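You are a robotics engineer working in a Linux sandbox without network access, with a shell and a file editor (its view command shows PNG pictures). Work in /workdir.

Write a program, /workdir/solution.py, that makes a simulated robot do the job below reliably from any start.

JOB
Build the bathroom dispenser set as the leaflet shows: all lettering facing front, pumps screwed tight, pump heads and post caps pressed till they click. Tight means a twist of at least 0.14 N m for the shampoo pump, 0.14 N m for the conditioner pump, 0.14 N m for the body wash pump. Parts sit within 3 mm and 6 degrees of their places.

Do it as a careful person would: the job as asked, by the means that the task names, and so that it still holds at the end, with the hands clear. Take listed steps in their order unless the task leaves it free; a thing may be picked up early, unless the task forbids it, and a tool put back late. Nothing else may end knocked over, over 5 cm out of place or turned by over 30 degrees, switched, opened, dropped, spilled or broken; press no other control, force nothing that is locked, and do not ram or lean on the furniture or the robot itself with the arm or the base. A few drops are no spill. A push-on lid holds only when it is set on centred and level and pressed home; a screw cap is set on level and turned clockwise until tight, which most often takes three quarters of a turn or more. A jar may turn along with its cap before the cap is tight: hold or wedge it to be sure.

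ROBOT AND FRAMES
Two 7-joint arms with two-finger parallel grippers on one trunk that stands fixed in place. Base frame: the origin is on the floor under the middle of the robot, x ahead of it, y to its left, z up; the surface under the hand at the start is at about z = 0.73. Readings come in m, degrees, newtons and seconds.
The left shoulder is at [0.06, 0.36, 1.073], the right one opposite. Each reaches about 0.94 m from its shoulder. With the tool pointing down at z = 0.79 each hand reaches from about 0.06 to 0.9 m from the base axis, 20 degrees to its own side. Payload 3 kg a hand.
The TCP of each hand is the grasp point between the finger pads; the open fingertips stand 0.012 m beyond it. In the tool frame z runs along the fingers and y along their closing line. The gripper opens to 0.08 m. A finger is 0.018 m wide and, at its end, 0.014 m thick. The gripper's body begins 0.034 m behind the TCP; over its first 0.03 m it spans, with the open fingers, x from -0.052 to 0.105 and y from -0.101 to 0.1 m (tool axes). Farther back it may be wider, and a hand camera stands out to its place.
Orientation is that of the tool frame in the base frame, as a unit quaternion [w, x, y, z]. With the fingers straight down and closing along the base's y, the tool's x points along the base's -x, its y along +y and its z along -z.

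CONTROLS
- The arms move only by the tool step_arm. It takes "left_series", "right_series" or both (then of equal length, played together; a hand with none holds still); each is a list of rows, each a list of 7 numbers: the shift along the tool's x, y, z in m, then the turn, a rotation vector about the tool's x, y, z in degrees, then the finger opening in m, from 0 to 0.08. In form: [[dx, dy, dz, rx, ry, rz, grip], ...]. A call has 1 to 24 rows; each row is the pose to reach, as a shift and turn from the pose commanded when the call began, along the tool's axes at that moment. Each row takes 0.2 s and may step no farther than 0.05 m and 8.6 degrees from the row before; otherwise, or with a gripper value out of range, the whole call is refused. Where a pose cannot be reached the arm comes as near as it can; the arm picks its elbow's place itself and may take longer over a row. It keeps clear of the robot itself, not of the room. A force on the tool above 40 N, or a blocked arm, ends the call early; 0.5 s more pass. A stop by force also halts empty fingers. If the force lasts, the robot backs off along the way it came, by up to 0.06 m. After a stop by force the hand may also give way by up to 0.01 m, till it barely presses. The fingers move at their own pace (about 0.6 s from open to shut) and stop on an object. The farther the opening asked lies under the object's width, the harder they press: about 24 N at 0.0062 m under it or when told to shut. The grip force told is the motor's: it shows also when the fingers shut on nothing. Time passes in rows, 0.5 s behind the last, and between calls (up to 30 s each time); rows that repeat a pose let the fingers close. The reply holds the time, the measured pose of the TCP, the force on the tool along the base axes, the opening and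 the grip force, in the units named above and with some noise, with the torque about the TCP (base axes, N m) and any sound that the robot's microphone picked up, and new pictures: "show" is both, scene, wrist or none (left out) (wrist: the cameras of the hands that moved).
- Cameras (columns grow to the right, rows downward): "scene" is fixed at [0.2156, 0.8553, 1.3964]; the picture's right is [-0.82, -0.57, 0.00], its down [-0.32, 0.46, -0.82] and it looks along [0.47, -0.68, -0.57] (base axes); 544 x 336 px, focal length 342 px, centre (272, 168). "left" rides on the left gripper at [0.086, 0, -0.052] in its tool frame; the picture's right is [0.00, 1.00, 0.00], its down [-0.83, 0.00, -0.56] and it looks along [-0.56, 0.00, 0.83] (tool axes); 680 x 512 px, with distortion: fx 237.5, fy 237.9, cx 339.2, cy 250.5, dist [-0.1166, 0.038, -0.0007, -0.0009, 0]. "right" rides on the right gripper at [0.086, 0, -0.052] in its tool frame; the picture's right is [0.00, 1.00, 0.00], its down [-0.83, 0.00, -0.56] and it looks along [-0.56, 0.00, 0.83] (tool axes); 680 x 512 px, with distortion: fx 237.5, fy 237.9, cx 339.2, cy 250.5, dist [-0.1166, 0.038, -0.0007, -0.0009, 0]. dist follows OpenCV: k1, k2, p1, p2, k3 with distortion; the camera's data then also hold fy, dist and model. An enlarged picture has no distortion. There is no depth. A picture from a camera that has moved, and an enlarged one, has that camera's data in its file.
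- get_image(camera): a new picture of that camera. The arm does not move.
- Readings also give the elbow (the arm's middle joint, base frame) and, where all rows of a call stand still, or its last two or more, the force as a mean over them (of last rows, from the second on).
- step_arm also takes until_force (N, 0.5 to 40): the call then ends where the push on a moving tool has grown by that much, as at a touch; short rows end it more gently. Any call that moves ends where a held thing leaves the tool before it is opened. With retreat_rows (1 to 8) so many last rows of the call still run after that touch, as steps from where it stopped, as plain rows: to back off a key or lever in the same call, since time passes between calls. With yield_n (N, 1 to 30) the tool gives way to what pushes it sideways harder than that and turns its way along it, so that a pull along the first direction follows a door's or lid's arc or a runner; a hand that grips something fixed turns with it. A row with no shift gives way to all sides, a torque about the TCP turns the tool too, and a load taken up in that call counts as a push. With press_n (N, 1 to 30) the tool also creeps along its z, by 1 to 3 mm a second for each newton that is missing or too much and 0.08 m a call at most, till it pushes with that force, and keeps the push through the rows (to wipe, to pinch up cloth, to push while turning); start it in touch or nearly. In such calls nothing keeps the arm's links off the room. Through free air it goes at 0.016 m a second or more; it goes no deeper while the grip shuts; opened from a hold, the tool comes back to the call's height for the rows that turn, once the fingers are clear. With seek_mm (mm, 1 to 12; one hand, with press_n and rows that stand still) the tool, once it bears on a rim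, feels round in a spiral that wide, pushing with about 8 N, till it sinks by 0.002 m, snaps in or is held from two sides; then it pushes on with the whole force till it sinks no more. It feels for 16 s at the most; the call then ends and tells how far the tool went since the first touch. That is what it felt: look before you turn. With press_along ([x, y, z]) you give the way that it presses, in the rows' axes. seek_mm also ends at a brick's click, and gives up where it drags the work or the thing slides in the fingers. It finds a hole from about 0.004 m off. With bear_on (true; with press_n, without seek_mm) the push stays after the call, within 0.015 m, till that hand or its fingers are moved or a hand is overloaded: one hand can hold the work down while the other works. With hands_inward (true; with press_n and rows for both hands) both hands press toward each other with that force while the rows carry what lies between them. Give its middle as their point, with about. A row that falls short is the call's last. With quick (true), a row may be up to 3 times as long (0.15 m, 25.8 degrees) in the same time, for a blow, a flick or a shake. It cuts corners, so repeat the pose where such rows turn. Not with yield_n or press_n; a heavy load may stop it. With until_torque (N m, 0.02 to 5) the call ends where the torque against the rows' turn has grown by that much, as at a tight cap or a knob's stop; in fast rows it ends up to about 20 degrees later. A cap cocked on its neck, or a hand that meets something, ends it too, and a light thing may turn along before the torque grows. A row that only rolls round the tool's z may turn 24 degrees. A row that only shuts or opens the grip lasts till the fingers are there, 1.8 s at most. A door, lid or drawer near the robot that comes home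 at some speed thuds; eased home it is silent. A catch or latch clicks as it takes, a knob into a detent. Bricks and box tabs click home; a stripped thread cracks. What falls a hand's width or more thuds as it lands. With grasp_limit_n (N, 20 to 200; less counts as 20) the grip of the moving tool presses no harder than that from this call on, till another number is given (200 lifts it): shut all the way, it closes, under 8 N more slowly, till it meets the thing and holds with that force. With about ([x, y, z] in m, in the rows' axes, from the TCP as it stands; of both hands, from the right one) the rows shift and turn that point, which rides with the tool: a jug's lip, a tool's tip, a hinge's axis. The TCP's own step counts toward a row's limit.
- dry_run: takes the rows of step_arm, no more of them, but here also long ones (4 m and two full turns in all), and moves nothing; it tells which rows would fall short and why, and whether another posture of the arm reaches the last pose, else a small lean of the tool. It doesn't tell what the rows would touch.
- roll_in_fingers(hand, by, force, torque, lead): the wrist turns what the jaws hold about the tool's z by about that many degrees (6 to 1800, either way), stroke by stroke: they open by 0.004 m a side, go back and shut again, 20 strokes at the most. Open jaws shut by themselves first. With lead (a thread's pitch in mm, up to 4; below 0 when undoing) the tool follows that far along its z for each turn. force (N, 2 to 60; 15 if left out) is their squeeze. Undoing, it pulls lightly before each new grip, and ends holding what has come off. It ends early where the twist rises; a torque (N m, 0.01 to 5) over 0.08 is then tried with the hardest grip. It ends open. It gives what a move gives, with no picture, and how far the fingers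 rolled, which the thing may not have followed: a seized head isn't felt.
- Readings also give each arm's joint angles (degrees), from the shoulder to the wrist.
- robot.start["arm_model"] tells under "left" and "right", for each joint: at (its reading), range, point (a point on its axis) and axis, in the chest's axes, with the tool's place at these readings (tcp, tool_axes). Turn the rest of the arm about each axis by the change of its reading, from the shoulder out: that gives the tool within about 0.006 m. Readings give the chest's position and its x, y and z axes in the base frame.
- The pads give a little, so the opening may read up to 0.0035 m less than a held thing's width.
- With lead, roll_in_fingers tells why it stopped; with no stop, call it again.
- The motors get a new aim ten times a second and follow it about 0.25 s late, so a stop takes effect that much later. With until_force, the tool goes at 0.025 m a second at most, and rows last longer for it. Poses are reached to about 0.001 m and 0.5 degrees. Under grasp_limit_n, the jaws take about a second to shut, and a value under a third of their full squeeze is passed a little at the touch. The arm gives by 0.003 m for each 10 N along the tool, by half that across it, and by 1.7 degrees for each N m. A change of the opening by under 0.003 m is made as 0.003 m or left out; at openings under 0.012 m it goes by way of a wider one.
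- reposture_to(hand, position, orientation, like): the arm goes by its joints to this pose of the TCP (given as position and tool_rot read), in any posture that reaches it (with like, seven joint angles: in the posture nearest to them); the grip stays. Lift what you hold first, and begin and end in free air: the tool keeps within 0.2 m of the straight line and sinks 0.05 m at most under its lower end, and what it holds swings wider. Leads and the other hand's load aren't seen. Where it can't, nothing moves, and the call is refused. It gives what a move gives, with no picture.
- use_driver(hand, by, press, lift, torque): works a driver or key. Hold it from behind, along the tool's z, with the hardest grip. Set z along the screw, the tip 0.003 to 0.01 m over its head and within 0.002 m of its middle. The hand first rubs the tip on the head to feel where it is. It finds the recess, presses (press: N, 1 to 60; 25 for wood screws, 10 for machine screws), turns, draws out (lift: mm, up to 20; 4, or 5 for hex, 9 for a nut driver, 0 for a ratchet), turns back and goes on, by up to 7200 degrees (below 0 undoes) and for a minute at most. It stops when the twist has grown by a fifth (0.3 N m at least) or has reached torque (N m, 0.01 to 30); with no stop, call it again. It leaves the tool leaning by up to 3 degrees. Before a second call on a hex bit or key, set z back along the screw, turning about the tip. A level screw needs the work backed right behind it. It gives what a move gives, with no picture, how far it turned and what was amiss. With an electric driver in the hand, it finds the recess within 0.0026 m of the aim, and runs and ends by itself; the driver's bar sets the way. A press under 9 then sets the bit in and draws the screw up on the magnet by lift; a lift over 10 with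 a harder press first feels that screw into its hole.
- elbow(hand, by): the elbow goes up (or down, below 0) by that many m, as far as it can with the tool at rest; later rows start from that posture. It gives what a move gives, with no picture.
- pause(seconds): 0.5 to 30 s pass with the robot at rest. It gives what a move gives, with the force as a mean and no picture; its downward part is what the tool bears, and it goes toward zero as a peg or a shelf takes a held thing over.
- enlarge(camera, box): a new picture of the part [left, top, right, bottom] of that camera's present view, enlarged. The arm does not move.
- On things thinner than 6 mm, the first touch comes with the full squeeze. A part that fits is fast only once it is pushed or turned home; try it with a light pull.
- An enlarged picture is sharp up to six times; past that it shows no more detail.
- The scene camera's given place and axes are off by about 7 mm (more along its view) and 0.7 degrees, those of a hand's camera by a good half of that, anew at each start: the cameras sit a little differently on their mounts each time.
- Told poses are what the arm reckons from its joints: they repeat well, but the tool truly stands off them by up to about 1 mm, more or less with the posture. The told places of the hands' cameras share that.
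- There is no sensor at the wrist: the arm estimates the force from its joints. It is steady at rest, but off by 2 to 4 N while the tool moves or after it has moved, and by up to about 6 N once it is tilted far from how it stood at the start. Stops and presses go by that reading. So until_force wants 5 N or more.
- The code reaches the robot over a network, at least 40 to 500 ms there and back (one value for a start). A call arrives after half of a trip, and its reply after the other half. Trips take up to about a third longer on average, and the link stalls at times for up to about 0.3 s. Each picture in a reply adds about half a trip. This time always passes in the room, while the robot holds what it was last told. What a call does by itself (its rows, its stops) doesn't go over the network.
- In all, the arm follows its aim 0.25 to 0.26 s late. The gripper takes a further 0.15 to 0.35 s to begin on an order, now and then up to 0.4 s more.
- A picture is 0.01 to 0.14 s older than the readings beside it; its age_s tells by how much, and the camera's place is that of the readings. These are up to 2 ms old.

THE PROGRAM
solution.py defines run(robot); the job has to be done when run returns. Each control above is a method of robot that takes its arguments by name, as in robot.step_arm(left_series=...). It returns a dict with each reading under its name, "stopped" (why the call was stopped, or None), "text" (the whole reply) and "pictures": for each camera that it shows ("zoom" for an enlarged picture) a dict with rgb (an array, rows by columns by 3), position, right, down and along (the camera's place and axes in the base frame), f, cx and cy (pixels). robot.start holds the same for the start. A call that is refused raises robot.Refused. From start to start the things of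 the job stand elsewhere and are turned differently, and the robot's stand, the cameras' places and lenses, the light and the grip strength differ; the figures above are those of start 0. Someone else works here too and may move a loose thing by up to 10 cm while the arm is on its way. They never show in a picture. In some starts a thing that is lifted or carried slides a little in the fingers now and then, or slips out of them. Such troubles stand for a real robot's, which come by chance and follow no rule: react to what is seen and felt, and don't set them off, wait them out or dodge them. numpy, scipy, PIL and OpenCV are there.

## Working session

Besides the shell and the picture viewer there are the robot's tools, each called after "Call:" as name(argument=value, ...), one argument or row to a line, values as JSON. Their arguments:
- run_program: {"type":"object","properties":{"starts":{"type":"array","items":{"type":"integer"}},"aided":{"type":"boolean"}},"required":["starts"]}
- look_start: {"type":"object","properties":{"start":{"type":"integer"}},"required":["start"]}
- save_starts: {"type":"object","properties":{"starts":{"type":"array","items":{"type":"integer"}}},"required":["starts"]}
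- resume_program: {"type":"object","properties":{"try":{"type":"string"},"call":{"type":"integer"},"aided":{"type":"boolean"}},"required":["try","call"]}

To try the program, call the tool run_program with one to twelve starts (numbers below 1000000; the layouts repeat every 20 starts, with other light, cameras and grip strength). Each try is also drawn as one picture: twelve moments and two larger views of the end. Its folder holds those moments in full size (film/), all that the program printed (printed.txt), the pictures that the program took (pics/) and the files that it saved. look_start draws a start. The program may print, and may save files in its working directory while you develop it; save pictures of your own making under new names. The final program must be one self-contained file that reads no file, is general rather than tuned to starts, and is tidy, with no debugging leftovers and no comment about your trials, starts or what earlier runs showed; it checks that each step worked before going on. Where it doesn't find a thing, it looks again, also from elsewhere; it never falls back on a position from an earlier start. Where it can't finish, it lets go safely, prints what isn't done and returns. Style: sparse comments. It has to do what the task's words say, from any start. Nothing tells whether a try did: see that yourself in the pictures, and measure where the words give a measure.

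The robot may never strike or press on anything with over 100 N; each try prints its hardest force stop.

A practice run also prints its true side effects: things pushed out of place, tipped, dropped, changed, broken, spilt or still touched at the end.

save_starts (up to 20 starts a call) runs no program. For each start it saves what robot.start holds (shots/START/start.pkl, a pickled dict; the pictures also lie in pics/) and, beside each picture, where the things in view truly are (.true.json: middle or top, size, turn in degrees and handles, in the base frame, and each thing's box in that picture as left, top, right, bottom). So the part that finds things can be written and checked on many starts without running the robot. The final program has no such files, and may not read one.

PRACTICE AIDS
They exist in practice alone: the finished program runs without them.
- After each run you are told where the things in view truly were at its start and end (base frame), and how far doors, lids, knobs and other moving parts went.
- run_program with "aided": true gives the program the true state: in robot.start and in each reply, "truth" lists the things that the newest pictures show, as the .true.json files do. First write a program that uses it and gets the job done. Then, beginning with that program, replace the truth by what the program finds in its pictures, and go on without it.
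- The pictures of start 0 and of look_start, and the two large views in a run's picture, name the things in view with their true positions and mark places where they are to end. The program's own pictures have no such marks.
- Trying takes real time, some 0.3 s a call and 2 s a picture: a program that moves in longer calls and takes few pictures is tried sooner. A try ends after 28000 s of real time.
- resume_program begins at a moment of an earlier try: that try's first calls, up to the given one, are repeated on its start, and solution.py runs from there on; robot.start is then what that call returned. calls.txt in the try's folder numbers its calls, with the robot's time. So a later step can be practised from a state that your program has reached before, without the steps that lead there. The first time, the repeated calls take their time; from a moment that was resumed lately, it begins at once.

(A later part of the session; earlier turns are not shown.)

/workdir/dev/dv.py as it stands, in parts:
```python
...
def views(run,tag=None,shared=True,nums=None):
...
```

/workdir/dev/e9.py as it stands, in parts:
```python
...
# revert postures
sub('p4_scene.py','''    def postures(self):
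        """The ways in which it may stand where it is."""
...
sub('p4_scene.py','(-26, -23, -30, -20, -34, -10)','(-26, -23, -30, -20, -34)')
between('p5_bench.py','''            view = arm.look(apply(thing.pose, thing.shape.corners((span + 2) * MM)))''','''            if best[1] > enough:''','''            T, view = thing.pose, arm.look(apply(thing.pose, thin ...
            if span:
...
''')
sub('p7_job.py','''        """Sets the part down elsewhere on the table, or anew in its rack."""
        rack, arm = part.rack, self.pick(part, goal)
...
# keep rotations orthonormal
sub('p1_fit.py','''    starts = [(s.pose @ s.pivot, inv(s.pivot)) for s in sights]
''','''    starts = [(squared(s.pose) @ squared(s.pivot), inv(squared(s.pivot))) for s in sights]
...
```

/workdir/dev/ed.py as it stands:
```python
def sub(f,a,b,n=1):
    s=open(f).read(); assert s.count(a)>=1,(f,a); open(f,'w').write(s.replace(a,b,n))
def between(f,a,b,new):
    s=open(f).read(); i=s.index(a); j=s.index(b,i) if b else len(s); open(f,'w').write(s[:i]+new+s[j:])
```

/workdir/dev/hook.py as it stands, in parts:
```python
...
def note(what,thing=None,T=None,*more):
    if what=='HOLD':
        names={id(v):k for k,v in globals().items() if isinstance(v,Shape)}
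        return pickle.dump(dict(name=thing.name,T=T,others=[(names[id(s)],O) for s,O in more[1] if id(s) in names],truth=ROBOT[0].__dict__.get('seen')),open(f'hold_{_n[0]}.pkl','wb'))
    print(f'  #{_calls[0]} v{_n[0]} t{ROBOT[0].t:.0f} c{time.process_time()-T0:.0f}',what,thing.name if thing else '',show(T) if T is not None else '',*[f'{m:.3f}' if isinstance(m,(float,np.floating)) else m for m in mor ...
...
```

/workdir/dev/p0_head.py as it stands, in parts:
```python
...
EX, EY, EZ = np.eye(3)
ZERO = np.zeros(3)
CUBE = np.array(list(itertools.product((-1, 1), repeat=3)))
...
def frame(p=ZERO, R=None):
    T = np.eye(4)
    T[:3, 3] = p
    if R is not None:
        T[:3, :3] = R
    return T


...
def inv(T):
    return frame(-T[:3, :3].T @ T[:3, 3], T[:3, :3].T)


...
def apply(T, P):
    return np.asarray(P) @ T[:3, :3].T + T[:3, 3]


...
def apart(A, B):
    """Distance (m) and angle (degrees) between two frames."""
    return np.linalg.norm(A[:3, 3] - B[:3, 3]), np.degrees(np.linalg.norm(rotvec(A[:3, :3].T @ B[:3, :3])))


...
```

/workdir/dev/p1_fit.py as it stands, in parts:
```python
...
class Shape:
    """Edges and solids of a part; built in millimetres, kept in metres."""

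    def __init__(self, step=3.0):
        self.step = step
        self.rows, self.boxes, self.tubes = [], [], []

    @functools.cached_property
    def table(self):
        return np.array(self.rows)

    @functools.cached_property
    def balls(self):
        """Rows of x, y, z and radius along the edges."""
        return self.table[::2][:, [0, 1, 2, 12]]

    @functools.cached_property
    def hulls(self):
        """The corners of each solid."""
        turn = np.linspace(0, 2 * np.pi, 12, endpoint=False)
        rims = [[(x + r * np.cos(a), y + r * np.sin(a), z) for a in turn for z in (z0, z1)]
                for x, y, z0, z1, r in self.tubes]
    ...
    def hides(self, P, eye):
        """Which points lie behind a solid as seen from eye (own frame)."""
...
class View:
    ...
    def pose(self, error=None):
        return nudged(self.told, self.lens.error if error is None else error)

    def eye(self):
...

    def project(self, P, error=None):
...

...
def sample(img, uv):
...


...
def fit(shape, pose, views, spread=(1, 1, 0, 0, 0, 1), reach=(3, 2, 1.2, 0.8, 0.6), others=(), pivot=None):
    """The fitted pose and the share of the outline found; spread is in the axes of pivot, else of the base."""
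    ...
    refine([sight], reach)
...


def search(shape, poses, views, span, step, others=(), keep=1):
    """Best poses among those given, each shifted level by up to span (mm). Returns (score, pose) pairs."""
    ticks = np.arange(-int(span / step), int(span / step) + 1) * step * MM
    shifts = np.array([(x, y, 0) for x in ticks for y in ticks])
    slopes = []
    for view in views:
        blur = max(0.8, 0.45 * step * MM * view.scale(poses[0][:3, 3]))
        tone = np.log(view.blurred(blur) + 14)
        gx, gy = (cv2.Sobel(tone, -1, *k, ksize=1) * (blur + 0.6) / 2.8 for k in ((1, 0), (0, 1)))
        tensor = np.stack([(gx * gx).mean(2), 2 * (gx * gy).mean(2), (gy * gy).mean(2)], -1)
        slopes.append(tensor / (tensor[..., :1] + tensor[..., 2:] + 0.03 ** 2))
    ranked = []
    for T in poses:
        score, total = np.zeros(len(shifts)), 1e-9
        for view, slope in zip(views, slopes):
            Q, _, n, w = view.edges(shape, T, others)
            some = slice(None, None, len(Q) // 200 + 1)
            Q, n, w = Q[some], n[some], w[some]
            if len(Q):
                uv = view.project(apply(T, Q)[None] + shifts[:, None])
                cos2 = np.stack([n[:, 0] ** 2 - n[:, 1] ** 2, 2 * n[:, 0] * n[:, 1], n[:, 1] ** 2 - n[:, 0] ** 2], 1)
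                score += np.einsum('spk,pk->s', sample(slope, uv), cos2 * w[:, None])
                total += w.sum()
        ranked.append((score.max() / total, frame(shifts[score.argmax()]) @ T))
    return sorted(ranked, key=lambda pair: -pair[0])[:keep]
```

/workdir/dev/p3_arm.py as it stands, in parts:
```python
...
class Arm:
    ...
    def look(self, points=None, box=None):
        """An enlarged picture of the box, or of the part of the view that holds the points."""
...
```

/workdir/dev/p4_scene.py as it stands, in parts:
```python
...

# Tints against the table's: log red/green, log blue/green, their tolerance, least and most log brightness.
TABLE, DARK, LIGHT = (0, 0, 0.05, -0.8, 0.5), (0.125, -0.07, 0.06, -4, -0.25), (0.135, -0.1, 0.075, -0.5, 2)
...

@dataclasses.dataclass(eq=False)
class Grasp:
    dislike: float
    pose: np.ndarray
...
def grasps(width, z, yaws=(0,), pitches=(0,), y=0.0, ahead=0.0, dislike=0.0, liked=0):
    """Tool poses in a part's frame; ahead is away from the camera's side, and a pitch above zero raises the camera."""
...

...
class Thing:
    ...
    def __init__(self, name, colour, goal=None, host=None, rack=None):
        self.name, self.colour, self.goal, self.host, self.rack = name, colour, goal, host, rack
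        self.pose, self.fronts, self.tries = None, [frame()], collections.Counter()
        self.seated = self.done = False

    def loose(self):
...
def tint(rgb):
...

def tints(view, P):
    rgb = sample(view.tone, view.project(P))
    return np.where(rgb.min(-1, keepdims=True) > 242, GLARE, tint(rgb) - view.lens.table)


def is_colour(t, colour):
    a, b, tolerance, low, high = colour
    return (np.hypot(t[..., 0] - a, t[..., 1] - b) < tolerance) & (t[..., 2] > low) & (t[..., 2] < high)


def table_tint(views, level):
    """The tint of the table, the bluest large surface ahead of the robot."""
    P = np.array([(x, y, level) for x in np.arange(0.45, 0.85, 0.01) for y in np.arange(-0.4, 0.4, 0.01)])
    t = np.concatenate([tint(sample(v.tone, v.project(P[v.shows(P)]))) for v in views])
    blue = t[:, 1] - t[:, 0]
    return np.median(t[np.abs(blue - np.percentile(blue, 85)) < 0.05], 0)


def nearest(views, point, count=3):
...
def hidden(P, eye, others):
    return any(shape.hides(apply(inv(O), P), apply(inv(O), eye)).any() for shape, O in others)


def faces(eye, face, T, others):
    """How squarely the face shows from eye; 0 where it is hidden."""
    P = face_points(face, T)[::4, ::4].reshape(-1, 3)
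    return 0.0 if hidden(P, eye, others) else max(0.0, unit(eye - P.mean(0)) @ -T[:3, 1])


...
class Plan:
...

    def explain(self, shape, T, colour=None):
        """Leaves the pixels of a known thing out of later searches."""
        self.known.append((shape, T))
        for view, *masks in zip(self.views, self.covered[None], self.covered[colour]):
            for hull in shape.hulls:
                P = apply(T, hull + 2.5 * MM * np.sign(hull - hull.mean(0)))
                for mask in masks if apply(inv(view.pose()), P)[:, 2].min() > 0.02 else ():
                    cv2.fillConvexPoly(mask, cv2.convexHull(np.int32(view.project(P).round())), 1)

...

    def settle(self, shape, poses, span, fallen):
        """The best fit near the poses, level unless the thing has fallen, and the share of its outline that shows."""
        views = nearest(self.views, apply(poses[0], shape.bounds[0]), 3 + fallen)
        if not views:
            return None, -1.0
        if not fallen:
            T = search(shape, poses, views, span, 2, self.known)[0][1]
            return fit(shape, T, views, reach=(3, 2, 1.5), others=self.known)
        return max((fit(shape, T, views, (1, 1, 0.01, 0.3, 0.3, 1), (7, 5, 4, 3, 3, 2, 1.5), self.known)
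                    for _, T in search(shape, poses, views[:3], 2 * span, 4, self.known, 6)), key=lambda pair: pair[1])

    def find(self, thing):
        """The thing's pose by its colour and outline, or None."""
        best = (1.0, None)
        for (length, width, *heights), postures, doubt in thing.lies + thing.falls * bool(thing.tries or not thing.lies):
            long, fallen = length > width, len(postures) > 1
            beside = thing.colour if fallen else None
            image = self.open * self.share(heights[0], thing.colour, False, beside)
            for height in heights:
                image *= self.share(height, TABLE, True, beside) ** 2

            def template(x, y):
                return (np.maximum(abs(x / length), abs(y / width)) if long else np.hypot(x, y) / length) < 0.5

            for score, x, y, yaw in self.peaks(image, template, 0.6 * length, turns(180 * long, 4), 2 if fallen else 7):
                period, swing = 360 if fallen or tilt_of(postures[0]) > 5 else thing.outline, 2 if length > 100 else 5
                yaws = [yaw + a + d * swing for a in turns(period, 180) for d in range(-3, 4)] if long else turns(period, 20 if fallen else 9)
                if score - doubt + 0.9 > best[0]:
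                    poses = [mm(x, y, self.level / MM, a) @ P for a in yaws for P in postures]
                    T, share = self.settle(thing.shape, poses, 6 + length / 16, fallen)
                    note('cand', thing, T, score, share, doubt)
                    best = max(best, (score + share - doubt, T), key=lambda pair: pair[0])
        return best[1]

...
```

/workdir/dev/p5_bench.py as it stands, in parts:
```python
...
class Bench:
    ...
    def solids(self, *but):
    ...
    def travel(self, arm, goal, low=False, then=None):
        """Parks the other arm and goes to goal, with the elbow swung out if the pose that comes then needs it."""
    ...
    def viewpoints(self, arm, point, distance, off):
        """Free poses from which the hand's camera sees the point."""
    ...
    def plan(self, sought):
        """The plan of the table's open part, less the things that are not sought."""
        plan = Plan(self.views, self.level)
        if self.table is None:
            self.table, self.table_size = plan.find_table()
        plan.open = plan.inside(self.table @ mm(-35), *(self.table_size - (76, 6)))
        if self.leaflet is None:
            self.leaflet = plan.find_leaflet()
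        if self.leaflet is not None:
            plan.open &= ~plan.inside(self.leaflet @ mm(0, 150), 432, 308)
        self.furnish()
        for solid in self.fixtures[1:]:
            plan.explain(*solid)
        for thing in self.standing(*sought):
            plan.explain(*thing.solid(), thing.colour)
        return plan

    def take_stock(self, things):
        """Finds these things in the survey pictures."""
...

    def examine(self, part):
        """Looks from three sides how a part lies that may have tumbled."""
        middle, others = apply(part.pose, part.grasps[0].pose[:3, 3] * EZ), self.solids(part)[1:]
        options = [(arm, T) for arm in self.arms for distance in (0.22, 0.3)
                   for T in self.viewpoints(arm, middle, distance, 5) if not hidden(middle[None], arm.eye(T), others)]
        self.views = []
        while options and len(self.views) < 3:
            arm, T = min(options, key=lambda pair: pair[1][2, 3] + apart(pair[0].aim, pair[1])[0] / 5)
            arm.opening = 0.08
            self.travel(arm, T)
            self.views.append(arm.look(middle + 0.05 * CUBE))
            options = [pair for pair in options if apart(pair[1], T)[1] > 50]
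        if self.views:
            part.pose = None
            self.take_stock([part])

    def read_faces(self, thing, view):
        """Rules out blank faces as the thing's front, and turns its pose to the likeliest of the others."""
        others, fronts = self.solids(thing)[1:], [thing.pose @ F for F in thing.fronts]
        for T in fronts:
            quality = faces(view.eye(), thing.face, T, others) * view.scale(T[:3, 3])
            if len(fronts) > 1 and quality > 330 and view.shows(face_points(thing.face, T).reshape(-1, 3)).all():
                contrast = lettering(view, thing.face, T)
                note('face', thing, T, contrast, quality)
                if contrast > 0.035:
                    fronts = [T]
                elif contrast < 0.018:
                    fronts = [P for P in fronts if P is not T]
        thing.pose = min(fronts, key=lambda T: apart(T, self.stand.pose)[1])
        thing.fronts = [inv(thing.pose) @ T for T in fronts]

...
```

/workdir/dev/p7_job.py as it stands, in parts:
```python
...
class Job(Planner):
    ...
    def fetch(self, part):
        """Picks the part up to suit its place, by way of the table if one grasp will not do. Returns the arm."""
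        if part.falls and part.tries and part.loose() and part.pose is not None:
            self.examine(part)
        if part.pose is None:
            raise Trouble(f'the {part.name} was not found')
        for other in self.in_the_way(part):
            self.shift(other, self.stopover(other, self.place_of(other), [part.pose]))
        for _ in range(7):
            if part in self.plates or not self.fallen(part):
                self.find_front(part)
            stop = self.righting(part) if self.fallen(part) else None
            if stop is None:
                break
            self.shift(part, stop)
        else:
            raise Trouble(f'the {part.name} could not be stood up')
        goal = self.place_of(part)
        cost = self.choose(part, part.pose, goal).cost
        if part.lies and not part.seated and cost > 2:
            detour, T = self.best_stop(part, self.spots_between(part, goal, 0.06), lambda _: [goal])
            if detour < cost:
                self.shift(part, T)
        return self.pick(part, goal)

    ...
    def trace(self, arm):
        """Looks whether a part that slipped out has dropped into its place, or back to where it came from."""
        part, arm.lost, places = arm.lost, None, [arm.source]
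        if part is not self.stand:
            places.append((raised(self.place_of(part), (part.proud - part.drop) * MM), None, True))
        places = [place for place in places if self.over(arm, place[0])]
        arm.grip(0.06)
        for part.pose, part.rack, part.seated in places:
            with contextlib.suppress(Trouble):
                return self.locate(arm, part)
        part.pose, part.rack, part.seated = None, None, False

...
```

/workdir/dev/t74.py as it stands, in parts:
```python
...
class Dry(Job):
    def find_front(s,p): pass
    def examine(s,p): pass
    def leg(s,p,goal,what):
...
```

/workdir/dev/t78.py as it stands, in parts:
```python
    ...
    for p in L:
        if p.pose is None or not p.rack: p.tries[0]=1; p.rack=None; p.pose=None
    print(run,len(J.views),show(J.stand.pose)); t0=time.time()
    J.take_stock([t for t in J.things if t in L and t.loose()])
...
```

```bash
cd /workdir/dev; cat > _e.py <<'EOF'
from ed import *
between('p4_scene.py','# Tints against','''

@dataclasses''','''# A tint against the table's: log red/green, log blue/green, their tolerance, least and most log brightness,
# and the share of it that is left where the gloss washes it out.
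Colour = collections.namedtuple('Colour', 'red blue tolerance low high pale', defaults=[1.0])
TABLE, WOOD = Colour(0, 0, 0.05, -0.8, 0.5), Colour(0.36, -0.45, 0.14, -1.5, 1)
DARK, LIGHT = Colour(0.125, -0.07, 0.06, -4, -0.25), Colour(0.135, -0.1, 0.075, -0.5, 2)
GOLD, SILVER = Colour(0.27, -0.65, 0.3, -2, 2), Colour(0.125, -0.07, 0.08, -0.1, 2)
BROWN, GREEN = Colour(0.62, -0.45, 0.24, -4, -0.3, 0.3), Colour(-0.14, -0.38, 0.13, -2, 0.3, 0.4)
GLARE = np.array([0.125, -0.07, 0.7])
''')
between('p4_scene.py','def is_colour','def table_tint','''def is_colour(t, colour):
    seen, full = t[..., :2] - GLARE[:2], colour[:2] - GLARE[:2]
    share = np.clip(seen @ full / (full @ full + 1e-9), colour.pale, 1)
    near = np.linalg.norm(seen - share[..., None] * full, axis=-1) < share * colour.tolerance
    return near & (t[..., 2] > colour.low) & (t[..., 2] < colour.high)


''')
sub('p4_scene.py','''    def find(self, thing):''','''    def filled(self, thing, T):
        """The share of the thing's body at this pose that shows its colour."""
        P, seen = apply(T, thing.shape.core), [[False]]
        for view in nearest(self.views, P.mean(0), 4):
            seen.append(is_colour(tints(view, P[~hidden(P, view.eye(), self.known)]), thing.colour))
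        return np.concatenate(seen).mean()

    def find(self, thing):''')
sub('p4_scene.py','''                    note('cand', thing, T, score, share, doubt)
''','''                    note('cand', thing, T, score, share, doubt, self.filled(thing, T) if T is not None else 0)
                    if thing.tries and share > 0:
                        share *= min(1, self.filled(thing, T) / 0.5)
''')
sub('p4_scene.py','''    return any(shape.hides(apply(inv(O), P), apply(inv(O), eye)).any() for shape, O in others)''',
'''    """Which of the points lie behind one of the solids."""
    return np.any([np.zeros(len(P))] + [shape.hides(apply(inv(O), P), apply(inv(O), eye)) for shape, O in others], 0)''')
sub('p4_scene.py','if hidden(P, eye, others) else','if hidden(P, eye, others).any() else')
sub('p1_fit.py','''    @functools.cached_property
    def bounds''','''    @functools.cached_property
    def core(self):
        """Points spread through its solids."""
        return np.concatenate([hull.mean(0) + k * (hull - hull.mean(0)) for hull in self.hulls for k in (0.3, 0.55, 0.8)])

    @functools.cached_property
    def bounds''')
between('p5_bench.py','    def examine','    def read_faces','''    def examine(self, part, middle):
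        """Looks from three sides how a part lies that may have tumbled near this point."""
        others = self.solids(part)[1:]
        options = [(arm, T) for arm in self.arms for distance in (0.22, 0.3)
                   for T in self.viewpoints(arm, middle, distance, 5) if not hidden(middle[None], arm.eye(T), others)[0]]
        self.views = []
        while options and len(self.views) < 3:
            arm, T = min(options, key=lambda pair: pair[1][2, 3] + apart(pair[0].aim, pair[1])[0] / 5)
            arm.opening = 0.08
            self.travel(arm, T)
            self.views.append(arm.look(middle + CUBE * (0.07, 0.07, 0.02)))
            options = [pair for pair in options if apart(pair[1], T)[1] > 50]
        if self.views:
            part.pose = None
            self.take_stock([part])

''')
sub('p7_job.py','''        if part.falls and part.tries and part.loose() and part.pose is not None:
            self.examine(part)
''','''        if part.falls and part.tries and part.loose():
            if part.pose is not None:
                self.examine(part, apply(part.pose, part.grasps[0].pose[:3, 3] * EZ))
            if part.pose is None and part.dropped is not None:
                self.examine(part, np.append(part.dropped, self.level + 0.025))
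''')
sub('p7_job.py','''        part, arm.lost, places = arm.lost, None, [arm.source]
''','''        part, arm.lost, places = arm.lost, None, [arm.source]
        part.dropped = (arm.pose @ arm.held)[:2, 3]
''')
sub('p4_scene.py','''        self.pose, self.fronts, self.tries = None, [frame()], collections.Counter()
''','''        self.pose = self.dropped = None
        self.fronts, self.tries = [frame()], collections.Counter()
''')
sub('t74.py','def examine(s,p): pass','def examine(s,p,m): pass')
EOF
python3 _e.py; V=1 python3 t78.py 25,33,38 'name plate' | grep -v ' found\| face' | cut -c1-150; grep -l 'surveys()' t*.py
```

```text
044_start25 10 (554.90 75.17 731.26 yaw -81.05 tilt 0.00)
      cand shampoo name plate (495.26 131.98 739.00 yaw -82.83 tilt 22.93) 0.91 0.88 0.15 0.0
      cand shampoo name plate (674.23 -119.98 735.18 yaw 136.83 tilt 23.17) 0.76 0.36 0.15 0.24
      cand shampoo name plate (523.75 131.25 735.59 yaw 98.55 tilt 95.93) 0.64 0.93 0.2 0.0
      cand shampoo name plate (664.49 -138.21 741.38 yaw -22.31 tilt 94.36) 0.62 0.64 0.2 0.45
      cand conditioner name plate (483.43 95.94 730.50 yaw 89.31 tilt 0.00) 0.91 0.37 0.0 0.51
      cand conditioner name plate (736.63 627.93 730.50 yaw -0.19 tilt 0.00) 0.64 0.3 0.0 0.22
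      cand conditioner name plate (644.20 628.05 730.50 yaw -0.10 tilt 0.00) 0.63 0.32 0.0 0.31
      cand conditioner name plate (611.42 628.10 730.50 yaw -0.04 tilt 0.00) 0.51 0.31 0.0 0.31
      cand conditioner name plate (556.54 628.17 730.50 yaw 0.00 tilt 0.00) 0.5 0.3 0.0 0.31
      cand conditioner name plate (763.64 627.86 730.50 yaw -0.13 tilt 0.00) 0.45 0.34 0.0 0.22
      cand conditioner name plate (512.22 628.23 730.50 yaw -0.04 tilt 0.00) 0.44 0.28 0.0 0.32
      cand conditioner name plate (468.69 92.02 732.50 yaw -80.09 tilt 90.00) 0.73 0.76 0.0 0.59
      cand conditioner name plate (658.58 645.30 717.84 yaw -179.93 tilt 23.82) 0.94 0.55 0.15 0.49
      cand conditioner name plate (711.31 635.29 738.44 yaw -4.95 tilt 24.25) 0.94 0.42 0.15 0.52
      cand body wash name plate (379.63 -153.64 730.50 yaw -9.13 tilt 0.00) 1.0 0.38 0.0 0.24
      cand body wash name plate (703.51 67.10 730.50 yaw 111.50 tilt 0.00) 0.93 0.49 0.0 0.26
      cand body wash name plate (728.12 -62.99 730.50 yaw 92.05 tilt 0.00) 0.87 0.44 0.0 0.54
      cand body wash name plate (691.49 122.11 730.50 yaw 119.18 tilt 0.00) 0.52 0.51 0.0 0.38
      cand body wash name plate (737.86 -11.95 730.50 yaw 92.21 tilt 0.00) 0.47 0.53 0.0 0.25
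      cand body wash name plate (724.67 -96.95 730.50 yaw 90.40 tilt 0.00) 0.46 0.45 0.0 0.23
      cand body wash name plate (717.65 41.14 730.50 yaw 111.90 tilt 0.00) 0.43 0.37 0.0 0.37
      cand body wash name plate (737.23 251.57 728.63 yaw 92.86 tilt 18.71) 1.0 0.67 0.15 0.48
      cand body wash name plate (742.51 109.31 739.53 yaw 92.38 tilt 25.94) 1.0 0.56 0.15 0.78
   shampoo name plate NONE [([0.504, 0.135, 0.76], 11)]
   body wash name plate err [208.8 243.2 -14.1] tilt 19/0 true [0.524, 0.008, 0.756] y-80.0
   conditioner name plate err [-1.5  0.4  0.5] tilt 90/90 true [0.484, 0.094, 0.732] y-80.0
45
044_start33 10 (539.82 -39.97 730.16 yaw -50.17 tilt 0.00)
      cand shampoo name plate (646.63 -319.46 737.62 yaw -98.98 tilt 15.66) 0.89 0.35 0.15 0.06
      cand shampoo name plate (671.04 -202.32 732.25 yaw 94.67 tilt 15.11) 0.87 0.5 0.15 0.53
      cand shampoo name plate (664.74 -340.66 723.93 yaw 86.51 tilt 61.59) 0.83 0.66 0.2 0.0
      cand shampoo name plate (690.41 -208.09 729.61 yaw 160.68 tilt 66.58) 0.75 0.58 0.2 0.11
      cand conditioner name plate (402.99 57.76 730.07 yaw 89.35 tilt 0.00) 0.62 0.68 0.0 0.75
      cand body wash name plate (588.09 -321.42 730.07 yaw 100.11 tilt 0.00) 0.99 0.51 0.0 0.88
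      cand body wash name plate (594.86 -365.23 730.07 yaw 99.71 tilt 0.00) 0.96 0.48 0.0 0.66
      cand body wash name plate (482.16 -266.01 730.07 yaw 152.03 tilt 0.00) 0.93 0.32 0.0 0.67
      cand body wash name plate (634.85 -221.51 730.07 yaw -8.96 tilt 0.00) 0.91 0.44 0.0 0.73
      cand body wash name plate (541.54 54.73 730.07 yaw 114.61 tilt 0.00) 0.71 0.78 0.0 0.35
      cand body wash name plate (885.38 224.53 730.07 yaw 6.41 tilt 0.00) 0.67 0.36 0.0 0.33
      cand body wash name plate (659.66 -137.06 730.07 yaw 21.42 tilt 0.00) 0.67 0.6 0.0 0.44
      cand body wash name plate (803.73 97.55 736.14 yaw -104.21 tilt 25.32) 1.0 0.61 0.15 0.22
      cand body wash name plate (783.74 147.76 741.47 yaw -90.11 tilt 24.74) 1.0 0.57 0.15 0.78
   shampoo name plate err [ 203.7 -182.2  -14.2] tilt 15/10 true [0.471, -0.02, 0.76] y-48.0
   body wash name plate err [ 4.610e+01 -3.744e+02  1.000e-01] tilt 180/0 true [0.542, 0.053, 0.744] y-66.0
   conditioner name plate err [-0.   1.8  0.1] tilt 0/0 true [0.403, 0.056, 0.744] y-91.0
32
044_start38 10 (540.66 -39.47 730.45 yaw -70.02 tilt 0.00)
      cand shampoo name plate (518.92 13.29 736.99 yaw -70.22 tilt 16.03) 0.9 0.81 0.15 0.0
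      cand shampoo name plate (706.18 -139.01 730.82 yaw 4.87 tilt 20.72) 0.59 0.46 0.15 0.2
      cand shampoo name plate (505.45 12.23 751.85 yaw 110.50 tilt 96.45) 0.69 0.7 0.2 0.57
      cand conditioner name plate (456.36 0.40 730.42 yaw 142.06 tilt 0.00) 0.98 0.23 0.0 0.53
      cand conditioner name plate (437.20 -2.95 732.42 yaw -90.82 tilt 90.00) 0.98 0.57 0.0 0.98
      cand conditioner name plate (433.89 8.69 741.19 yaw -91.35 tilt 7.47) 0.86 0.34 0.15 0.0
      cand conditioner name plate (464.87 -3.11 736.11 yaw 87.67 tilt 96.08) 0.93 0.58 0.2 0.98
      cand body wash name plate (630.58 -189.69 730.42 yaw 112.43 tilt 0.00) 1.0 0.38 0.0 0.82
      cand body wash name plate (486.77 -196.29 730.42 yaw -178.45 tilt 0.00) 0.9 0.22 0.0 0.22
      cand body wash name plate (620.95 -164.04 730.42 yaw 110.48 tilt 0.00) 0.67 0.39 0.0 0.64
      cand body wash name plate (895.45 262.07 730.42 yaw -0.33 tilt 0.00) 0.58 0.26 0.0 0.04
      cand body wash name plate (649.86 -189.57 732.42 yaw 86.29 tilt 90.00) 0.49 0.4 0.0 0.57
      cand body wash name plate (760.01 217.86 739.78 yaw 91.57 tilt 23.15) 1.0 0.6 0.15 0.63
      cand body wash name plate (760.77 64.99 742.72 yaw -89.90 tilt 24.09) 1.0 0.52 0.15 0.61
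      cand body wash name plate (645.35 -184.21 736.17 yaw 106.90 tilt 43.03) 0.79 0.52 0.2 0.78
   shampoo name plate err [-1.6 -1.5  1.3] tilt 96/112 true [0.494, 0.009, 0.749] y-70.0
   body wash name plate err [ 50.5 285.3 750.6] tilt 23/90 true [0.704, -0.068, 0.002] y113.0
   conditioner name plate err [ 1.2 -1.2  0.4] tilt 90/90 true [0.45, -0.002, 0.732] y-92.0
41
t41.py
t42.py
t44.py
```

```bash
cd /workdir/dev; cat > _e.py <<'EOF'
from ed import *
sub('p1_fit.py','''def search(shape, poses, views, span, step, others=(), keep=1):
    """Best poses among those given, each shifted level by up to span (mm). Returns (score, pose) pairs."""''','''def search(shape, poses, views, span, step, others=(), keep=1, belief=None):
    """Best poses among those given, each shifted level by up to span (mm). Returns (score, pose) pairs.
    belief(T, shifts), if given, weighs the scores."""''')
sub('p1_fit.py','''        ranked.append((score.max() / total''','''        score *= belief(T, shifts) if belief else 1.0
        ranked.append((score.max() / total''')
between('p4_scene.py','    def settle(','    def find(self','''    def settle(self, thing, poses, span, fallen):
        """The best fit near the poses, level unless the thing has fallen, and how much of it shows there."""
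        shape = thing.shape
        views = nearest(self.views, apply(poses[0], shape.bounds[0]), 3 + fallen)
        if not views:
            return None, -1.0
        masks = [np.float32(is_colour(relative_tint(view, view.tone), thing.colour)) for view in views if thing.tries]

        def belief(T, shifts=ZERO[None]):
            P = apply(T, shape.core) + shifts[:, None]
            filled = [sample(mask, view.project(P)).mean(1) for mask, view in zip(masks, views)]
            return np.minimum(1, np.mean(filled, 0) / 0.55) if filled else np.ones(len(shifts))

        if fallen:
            fits = [fit(shape, T, views, (1, 1, 0.01, 0.3, 0.3, 1), (7, 5, 4, 3, 3, 2, 1.5), self.known)
                    for _, T in search(shape, poses, views[:3], 2 * span, 4, self.known, 6, belief)]
        else:
            T = search(shape, poses, views, span, 2, self.known, 1, belief)[0][1]
            fits = [fit(shape, T, views, reach=(3, 2, 1.5), others=self.known)]
        return max(((T, share * belief(T)[0]) for T, share in fits), key=lambda pair: pair[1])

''')
between('p4_scene.py','''                    T, share = self.settle(thing.shape''','''                    best = max(best, (score''','''                    T, share = self.settle(thing, poses, 6 + length / 16, fallen)
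                    note('cand', thing, T, score, share, doubt)
''')
between('p4_scene.py','def tints(','def is_colour','''def relative_tint(view, rgb):
    return np.where(rgb.min(-1, keepdims=True) > 242, GLARE, tint(rgb) - view.lens.table)


def tints(view, P):
    return relative_tint(view, sample(view.tone, view.project(P)))


''')
sub('p4_scene.py','''        best = (1.0, None)
''','''        best, likely = (1.0, None), 1.0
        if thing.dropped is not None:
            likely = np.interp(np.linalg.norm(self.cells - thing.dropped, axis=-1), (0.1, 0.25), (1.0, 0.55))
''')
sub('p4_scene.py','image = self.open * self.share(','image = likely * self.open * self.share(')
sub('p4_scene.py','''        """Leaves the pixels of a known thing out of later searches."""''','''        """Leaves the pixels of a known thing of this colour out of later searches."""''')
sub('p5_bench.py','''            plan.explain(*solid)
''','''            plan.explain(*solid, LIGHT)
''')
sub('p4_scene.py','def explain(self, shape, T, colour=None):','def explain(self, shape, T, colour):')
sub('t78.py','''p.rack=None; p.pose=None
''','''p.rack=None; p.pose=None; c=[t for t in TR.values() if t['name']==p.name]; p.dropped=np.array(c[0]['centre'][:2])+.03 if c else None
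''')
EOF
python3 _e.py; V=1 python3 t78.py 25,33,38 'name plate' | grep -v ' found\| face' | grep -v 'cand body' | cut -c1-150; cat t44.py
```

```text
044_start25 10 (554.90 75.17 731.26 yaw -81.05 tilt 0.00)
      cand shampoo name plate (512.90 132.56 735.26 yaw -81.94 tilt 26.42) 0.91 0.82 0.15
      cand conditioner name plate (483.43 95.94 730.50 yaw 89.31 tilt 0.00) 0.91 0.37 0.0
      cand conditioner name plate (468.69 92.02 732.50 yaw -80.09 tilt 90.00) 0.73 0.76 0.0
   shampoo name plate err [  2.9  -4.1 -12.2] tilt 26/11 true [0.504, 0.135, 0.76] y-80.0
   body wash name plate err [3.4 0.4 1.4] tilt 14/0 true [0.524, 0.008, 0.756] y-80.0
   conditioner name plate err [-1.5  0.4  0.5] tilt 90/90 true [0.484, 0.094, 0.732] y-80.0
20
044_start33 10 (539.82 -39.97 730.16 yaw -50.17 tilt 0.00)
      cand shampoo name plate (468.25 -22.70 745.76 yaw 136.49 tilt 8.99) 0.76 0.69 0.15
      cand shampoo name plate (482.54 -8.82 726.72 yaw 130.47 tilt 46.55) 0.62 0.82 0.2
      cand conditioner name plate (402.99 57.76 730.07 yaw 89.35 tilt 0.00) 0.62 0.68 0.0
   shampoo name plate err [-1.9 -0.7 -0.4] tilt 9/10 true [0.471, -0.02, 0.76] y-48.0
   body wash name plate err [-0.5  1.7  0.1] tilt 0/0 true [0.542, 0.053, 0.744] y-66.0
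   conditioner name plate err [-0.   1.8  0.1] tilt 0/0 true [0.403, 0.056, 0.744] y-91.0
17
044_start38 10 (540.66 -39.47 730.45 yaw -70.02 tilt 0.00)
      cand shampoo name plate (509.80 18.88 736.35 yaw 110.76 tilt 11.50) 0.9 0.68 0.15
      cand conditioner name plate (456.36 0.40 730.42 yaw 142.06 tilt 0.00) 0.98 0.23 0.0
      cand conditioner name plate (437.20 -2.95 732.42 yaw -90.82 tilt 90.00) 0.98 0.57 0.0
      cand conditioner name plate (446.75 10.42 742.83 yaw -109.90 tilt 19.65) 0.86 0.31 0.15
      cand conditioner name plate (464.87 -3.11 736.11 yaw 87.67 tilt 96.08) 0.93 0.58 0.2
   shampoo name plate err [13.6  8.2  1.1] tilt 12/112 true [0.494, 0.009, 0.749] y-70.0
   body wash name plate err [ -80.8 -101.9  742.4] tilt 0/90 true [0.704, -0.068, 0.002] y113.0
   conditioner name plate err [ 1.2 -1.2  0.4] tilt 90/90 true [0.45, -0.002, 0.732] y-92.0
30
from dv import *
ims=[]
for lab,s,vs in surveys():
    if lab.count('_')>1: continue
    out=[]
    for raw in (0,1):
        keep={v.lens:v.lens.error for v in vs}
        if raw:
            for l in keep: l.error=np.zeros(6)
        plan=Plan(vs,.73); tb,size=plan.find_table(); out.append(f'{show(tb)} {np.round(size)}')
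        if lab in('24_2','24_3'): ims.append(np.repeat(np.uint8(plan.share(0,TABLE)*255)[::-1,::-1,None],3,2))
        for l in keep: l.error=keep[l]
    print(lab,*out)
sheet('a',ims,2,rot=False)
```

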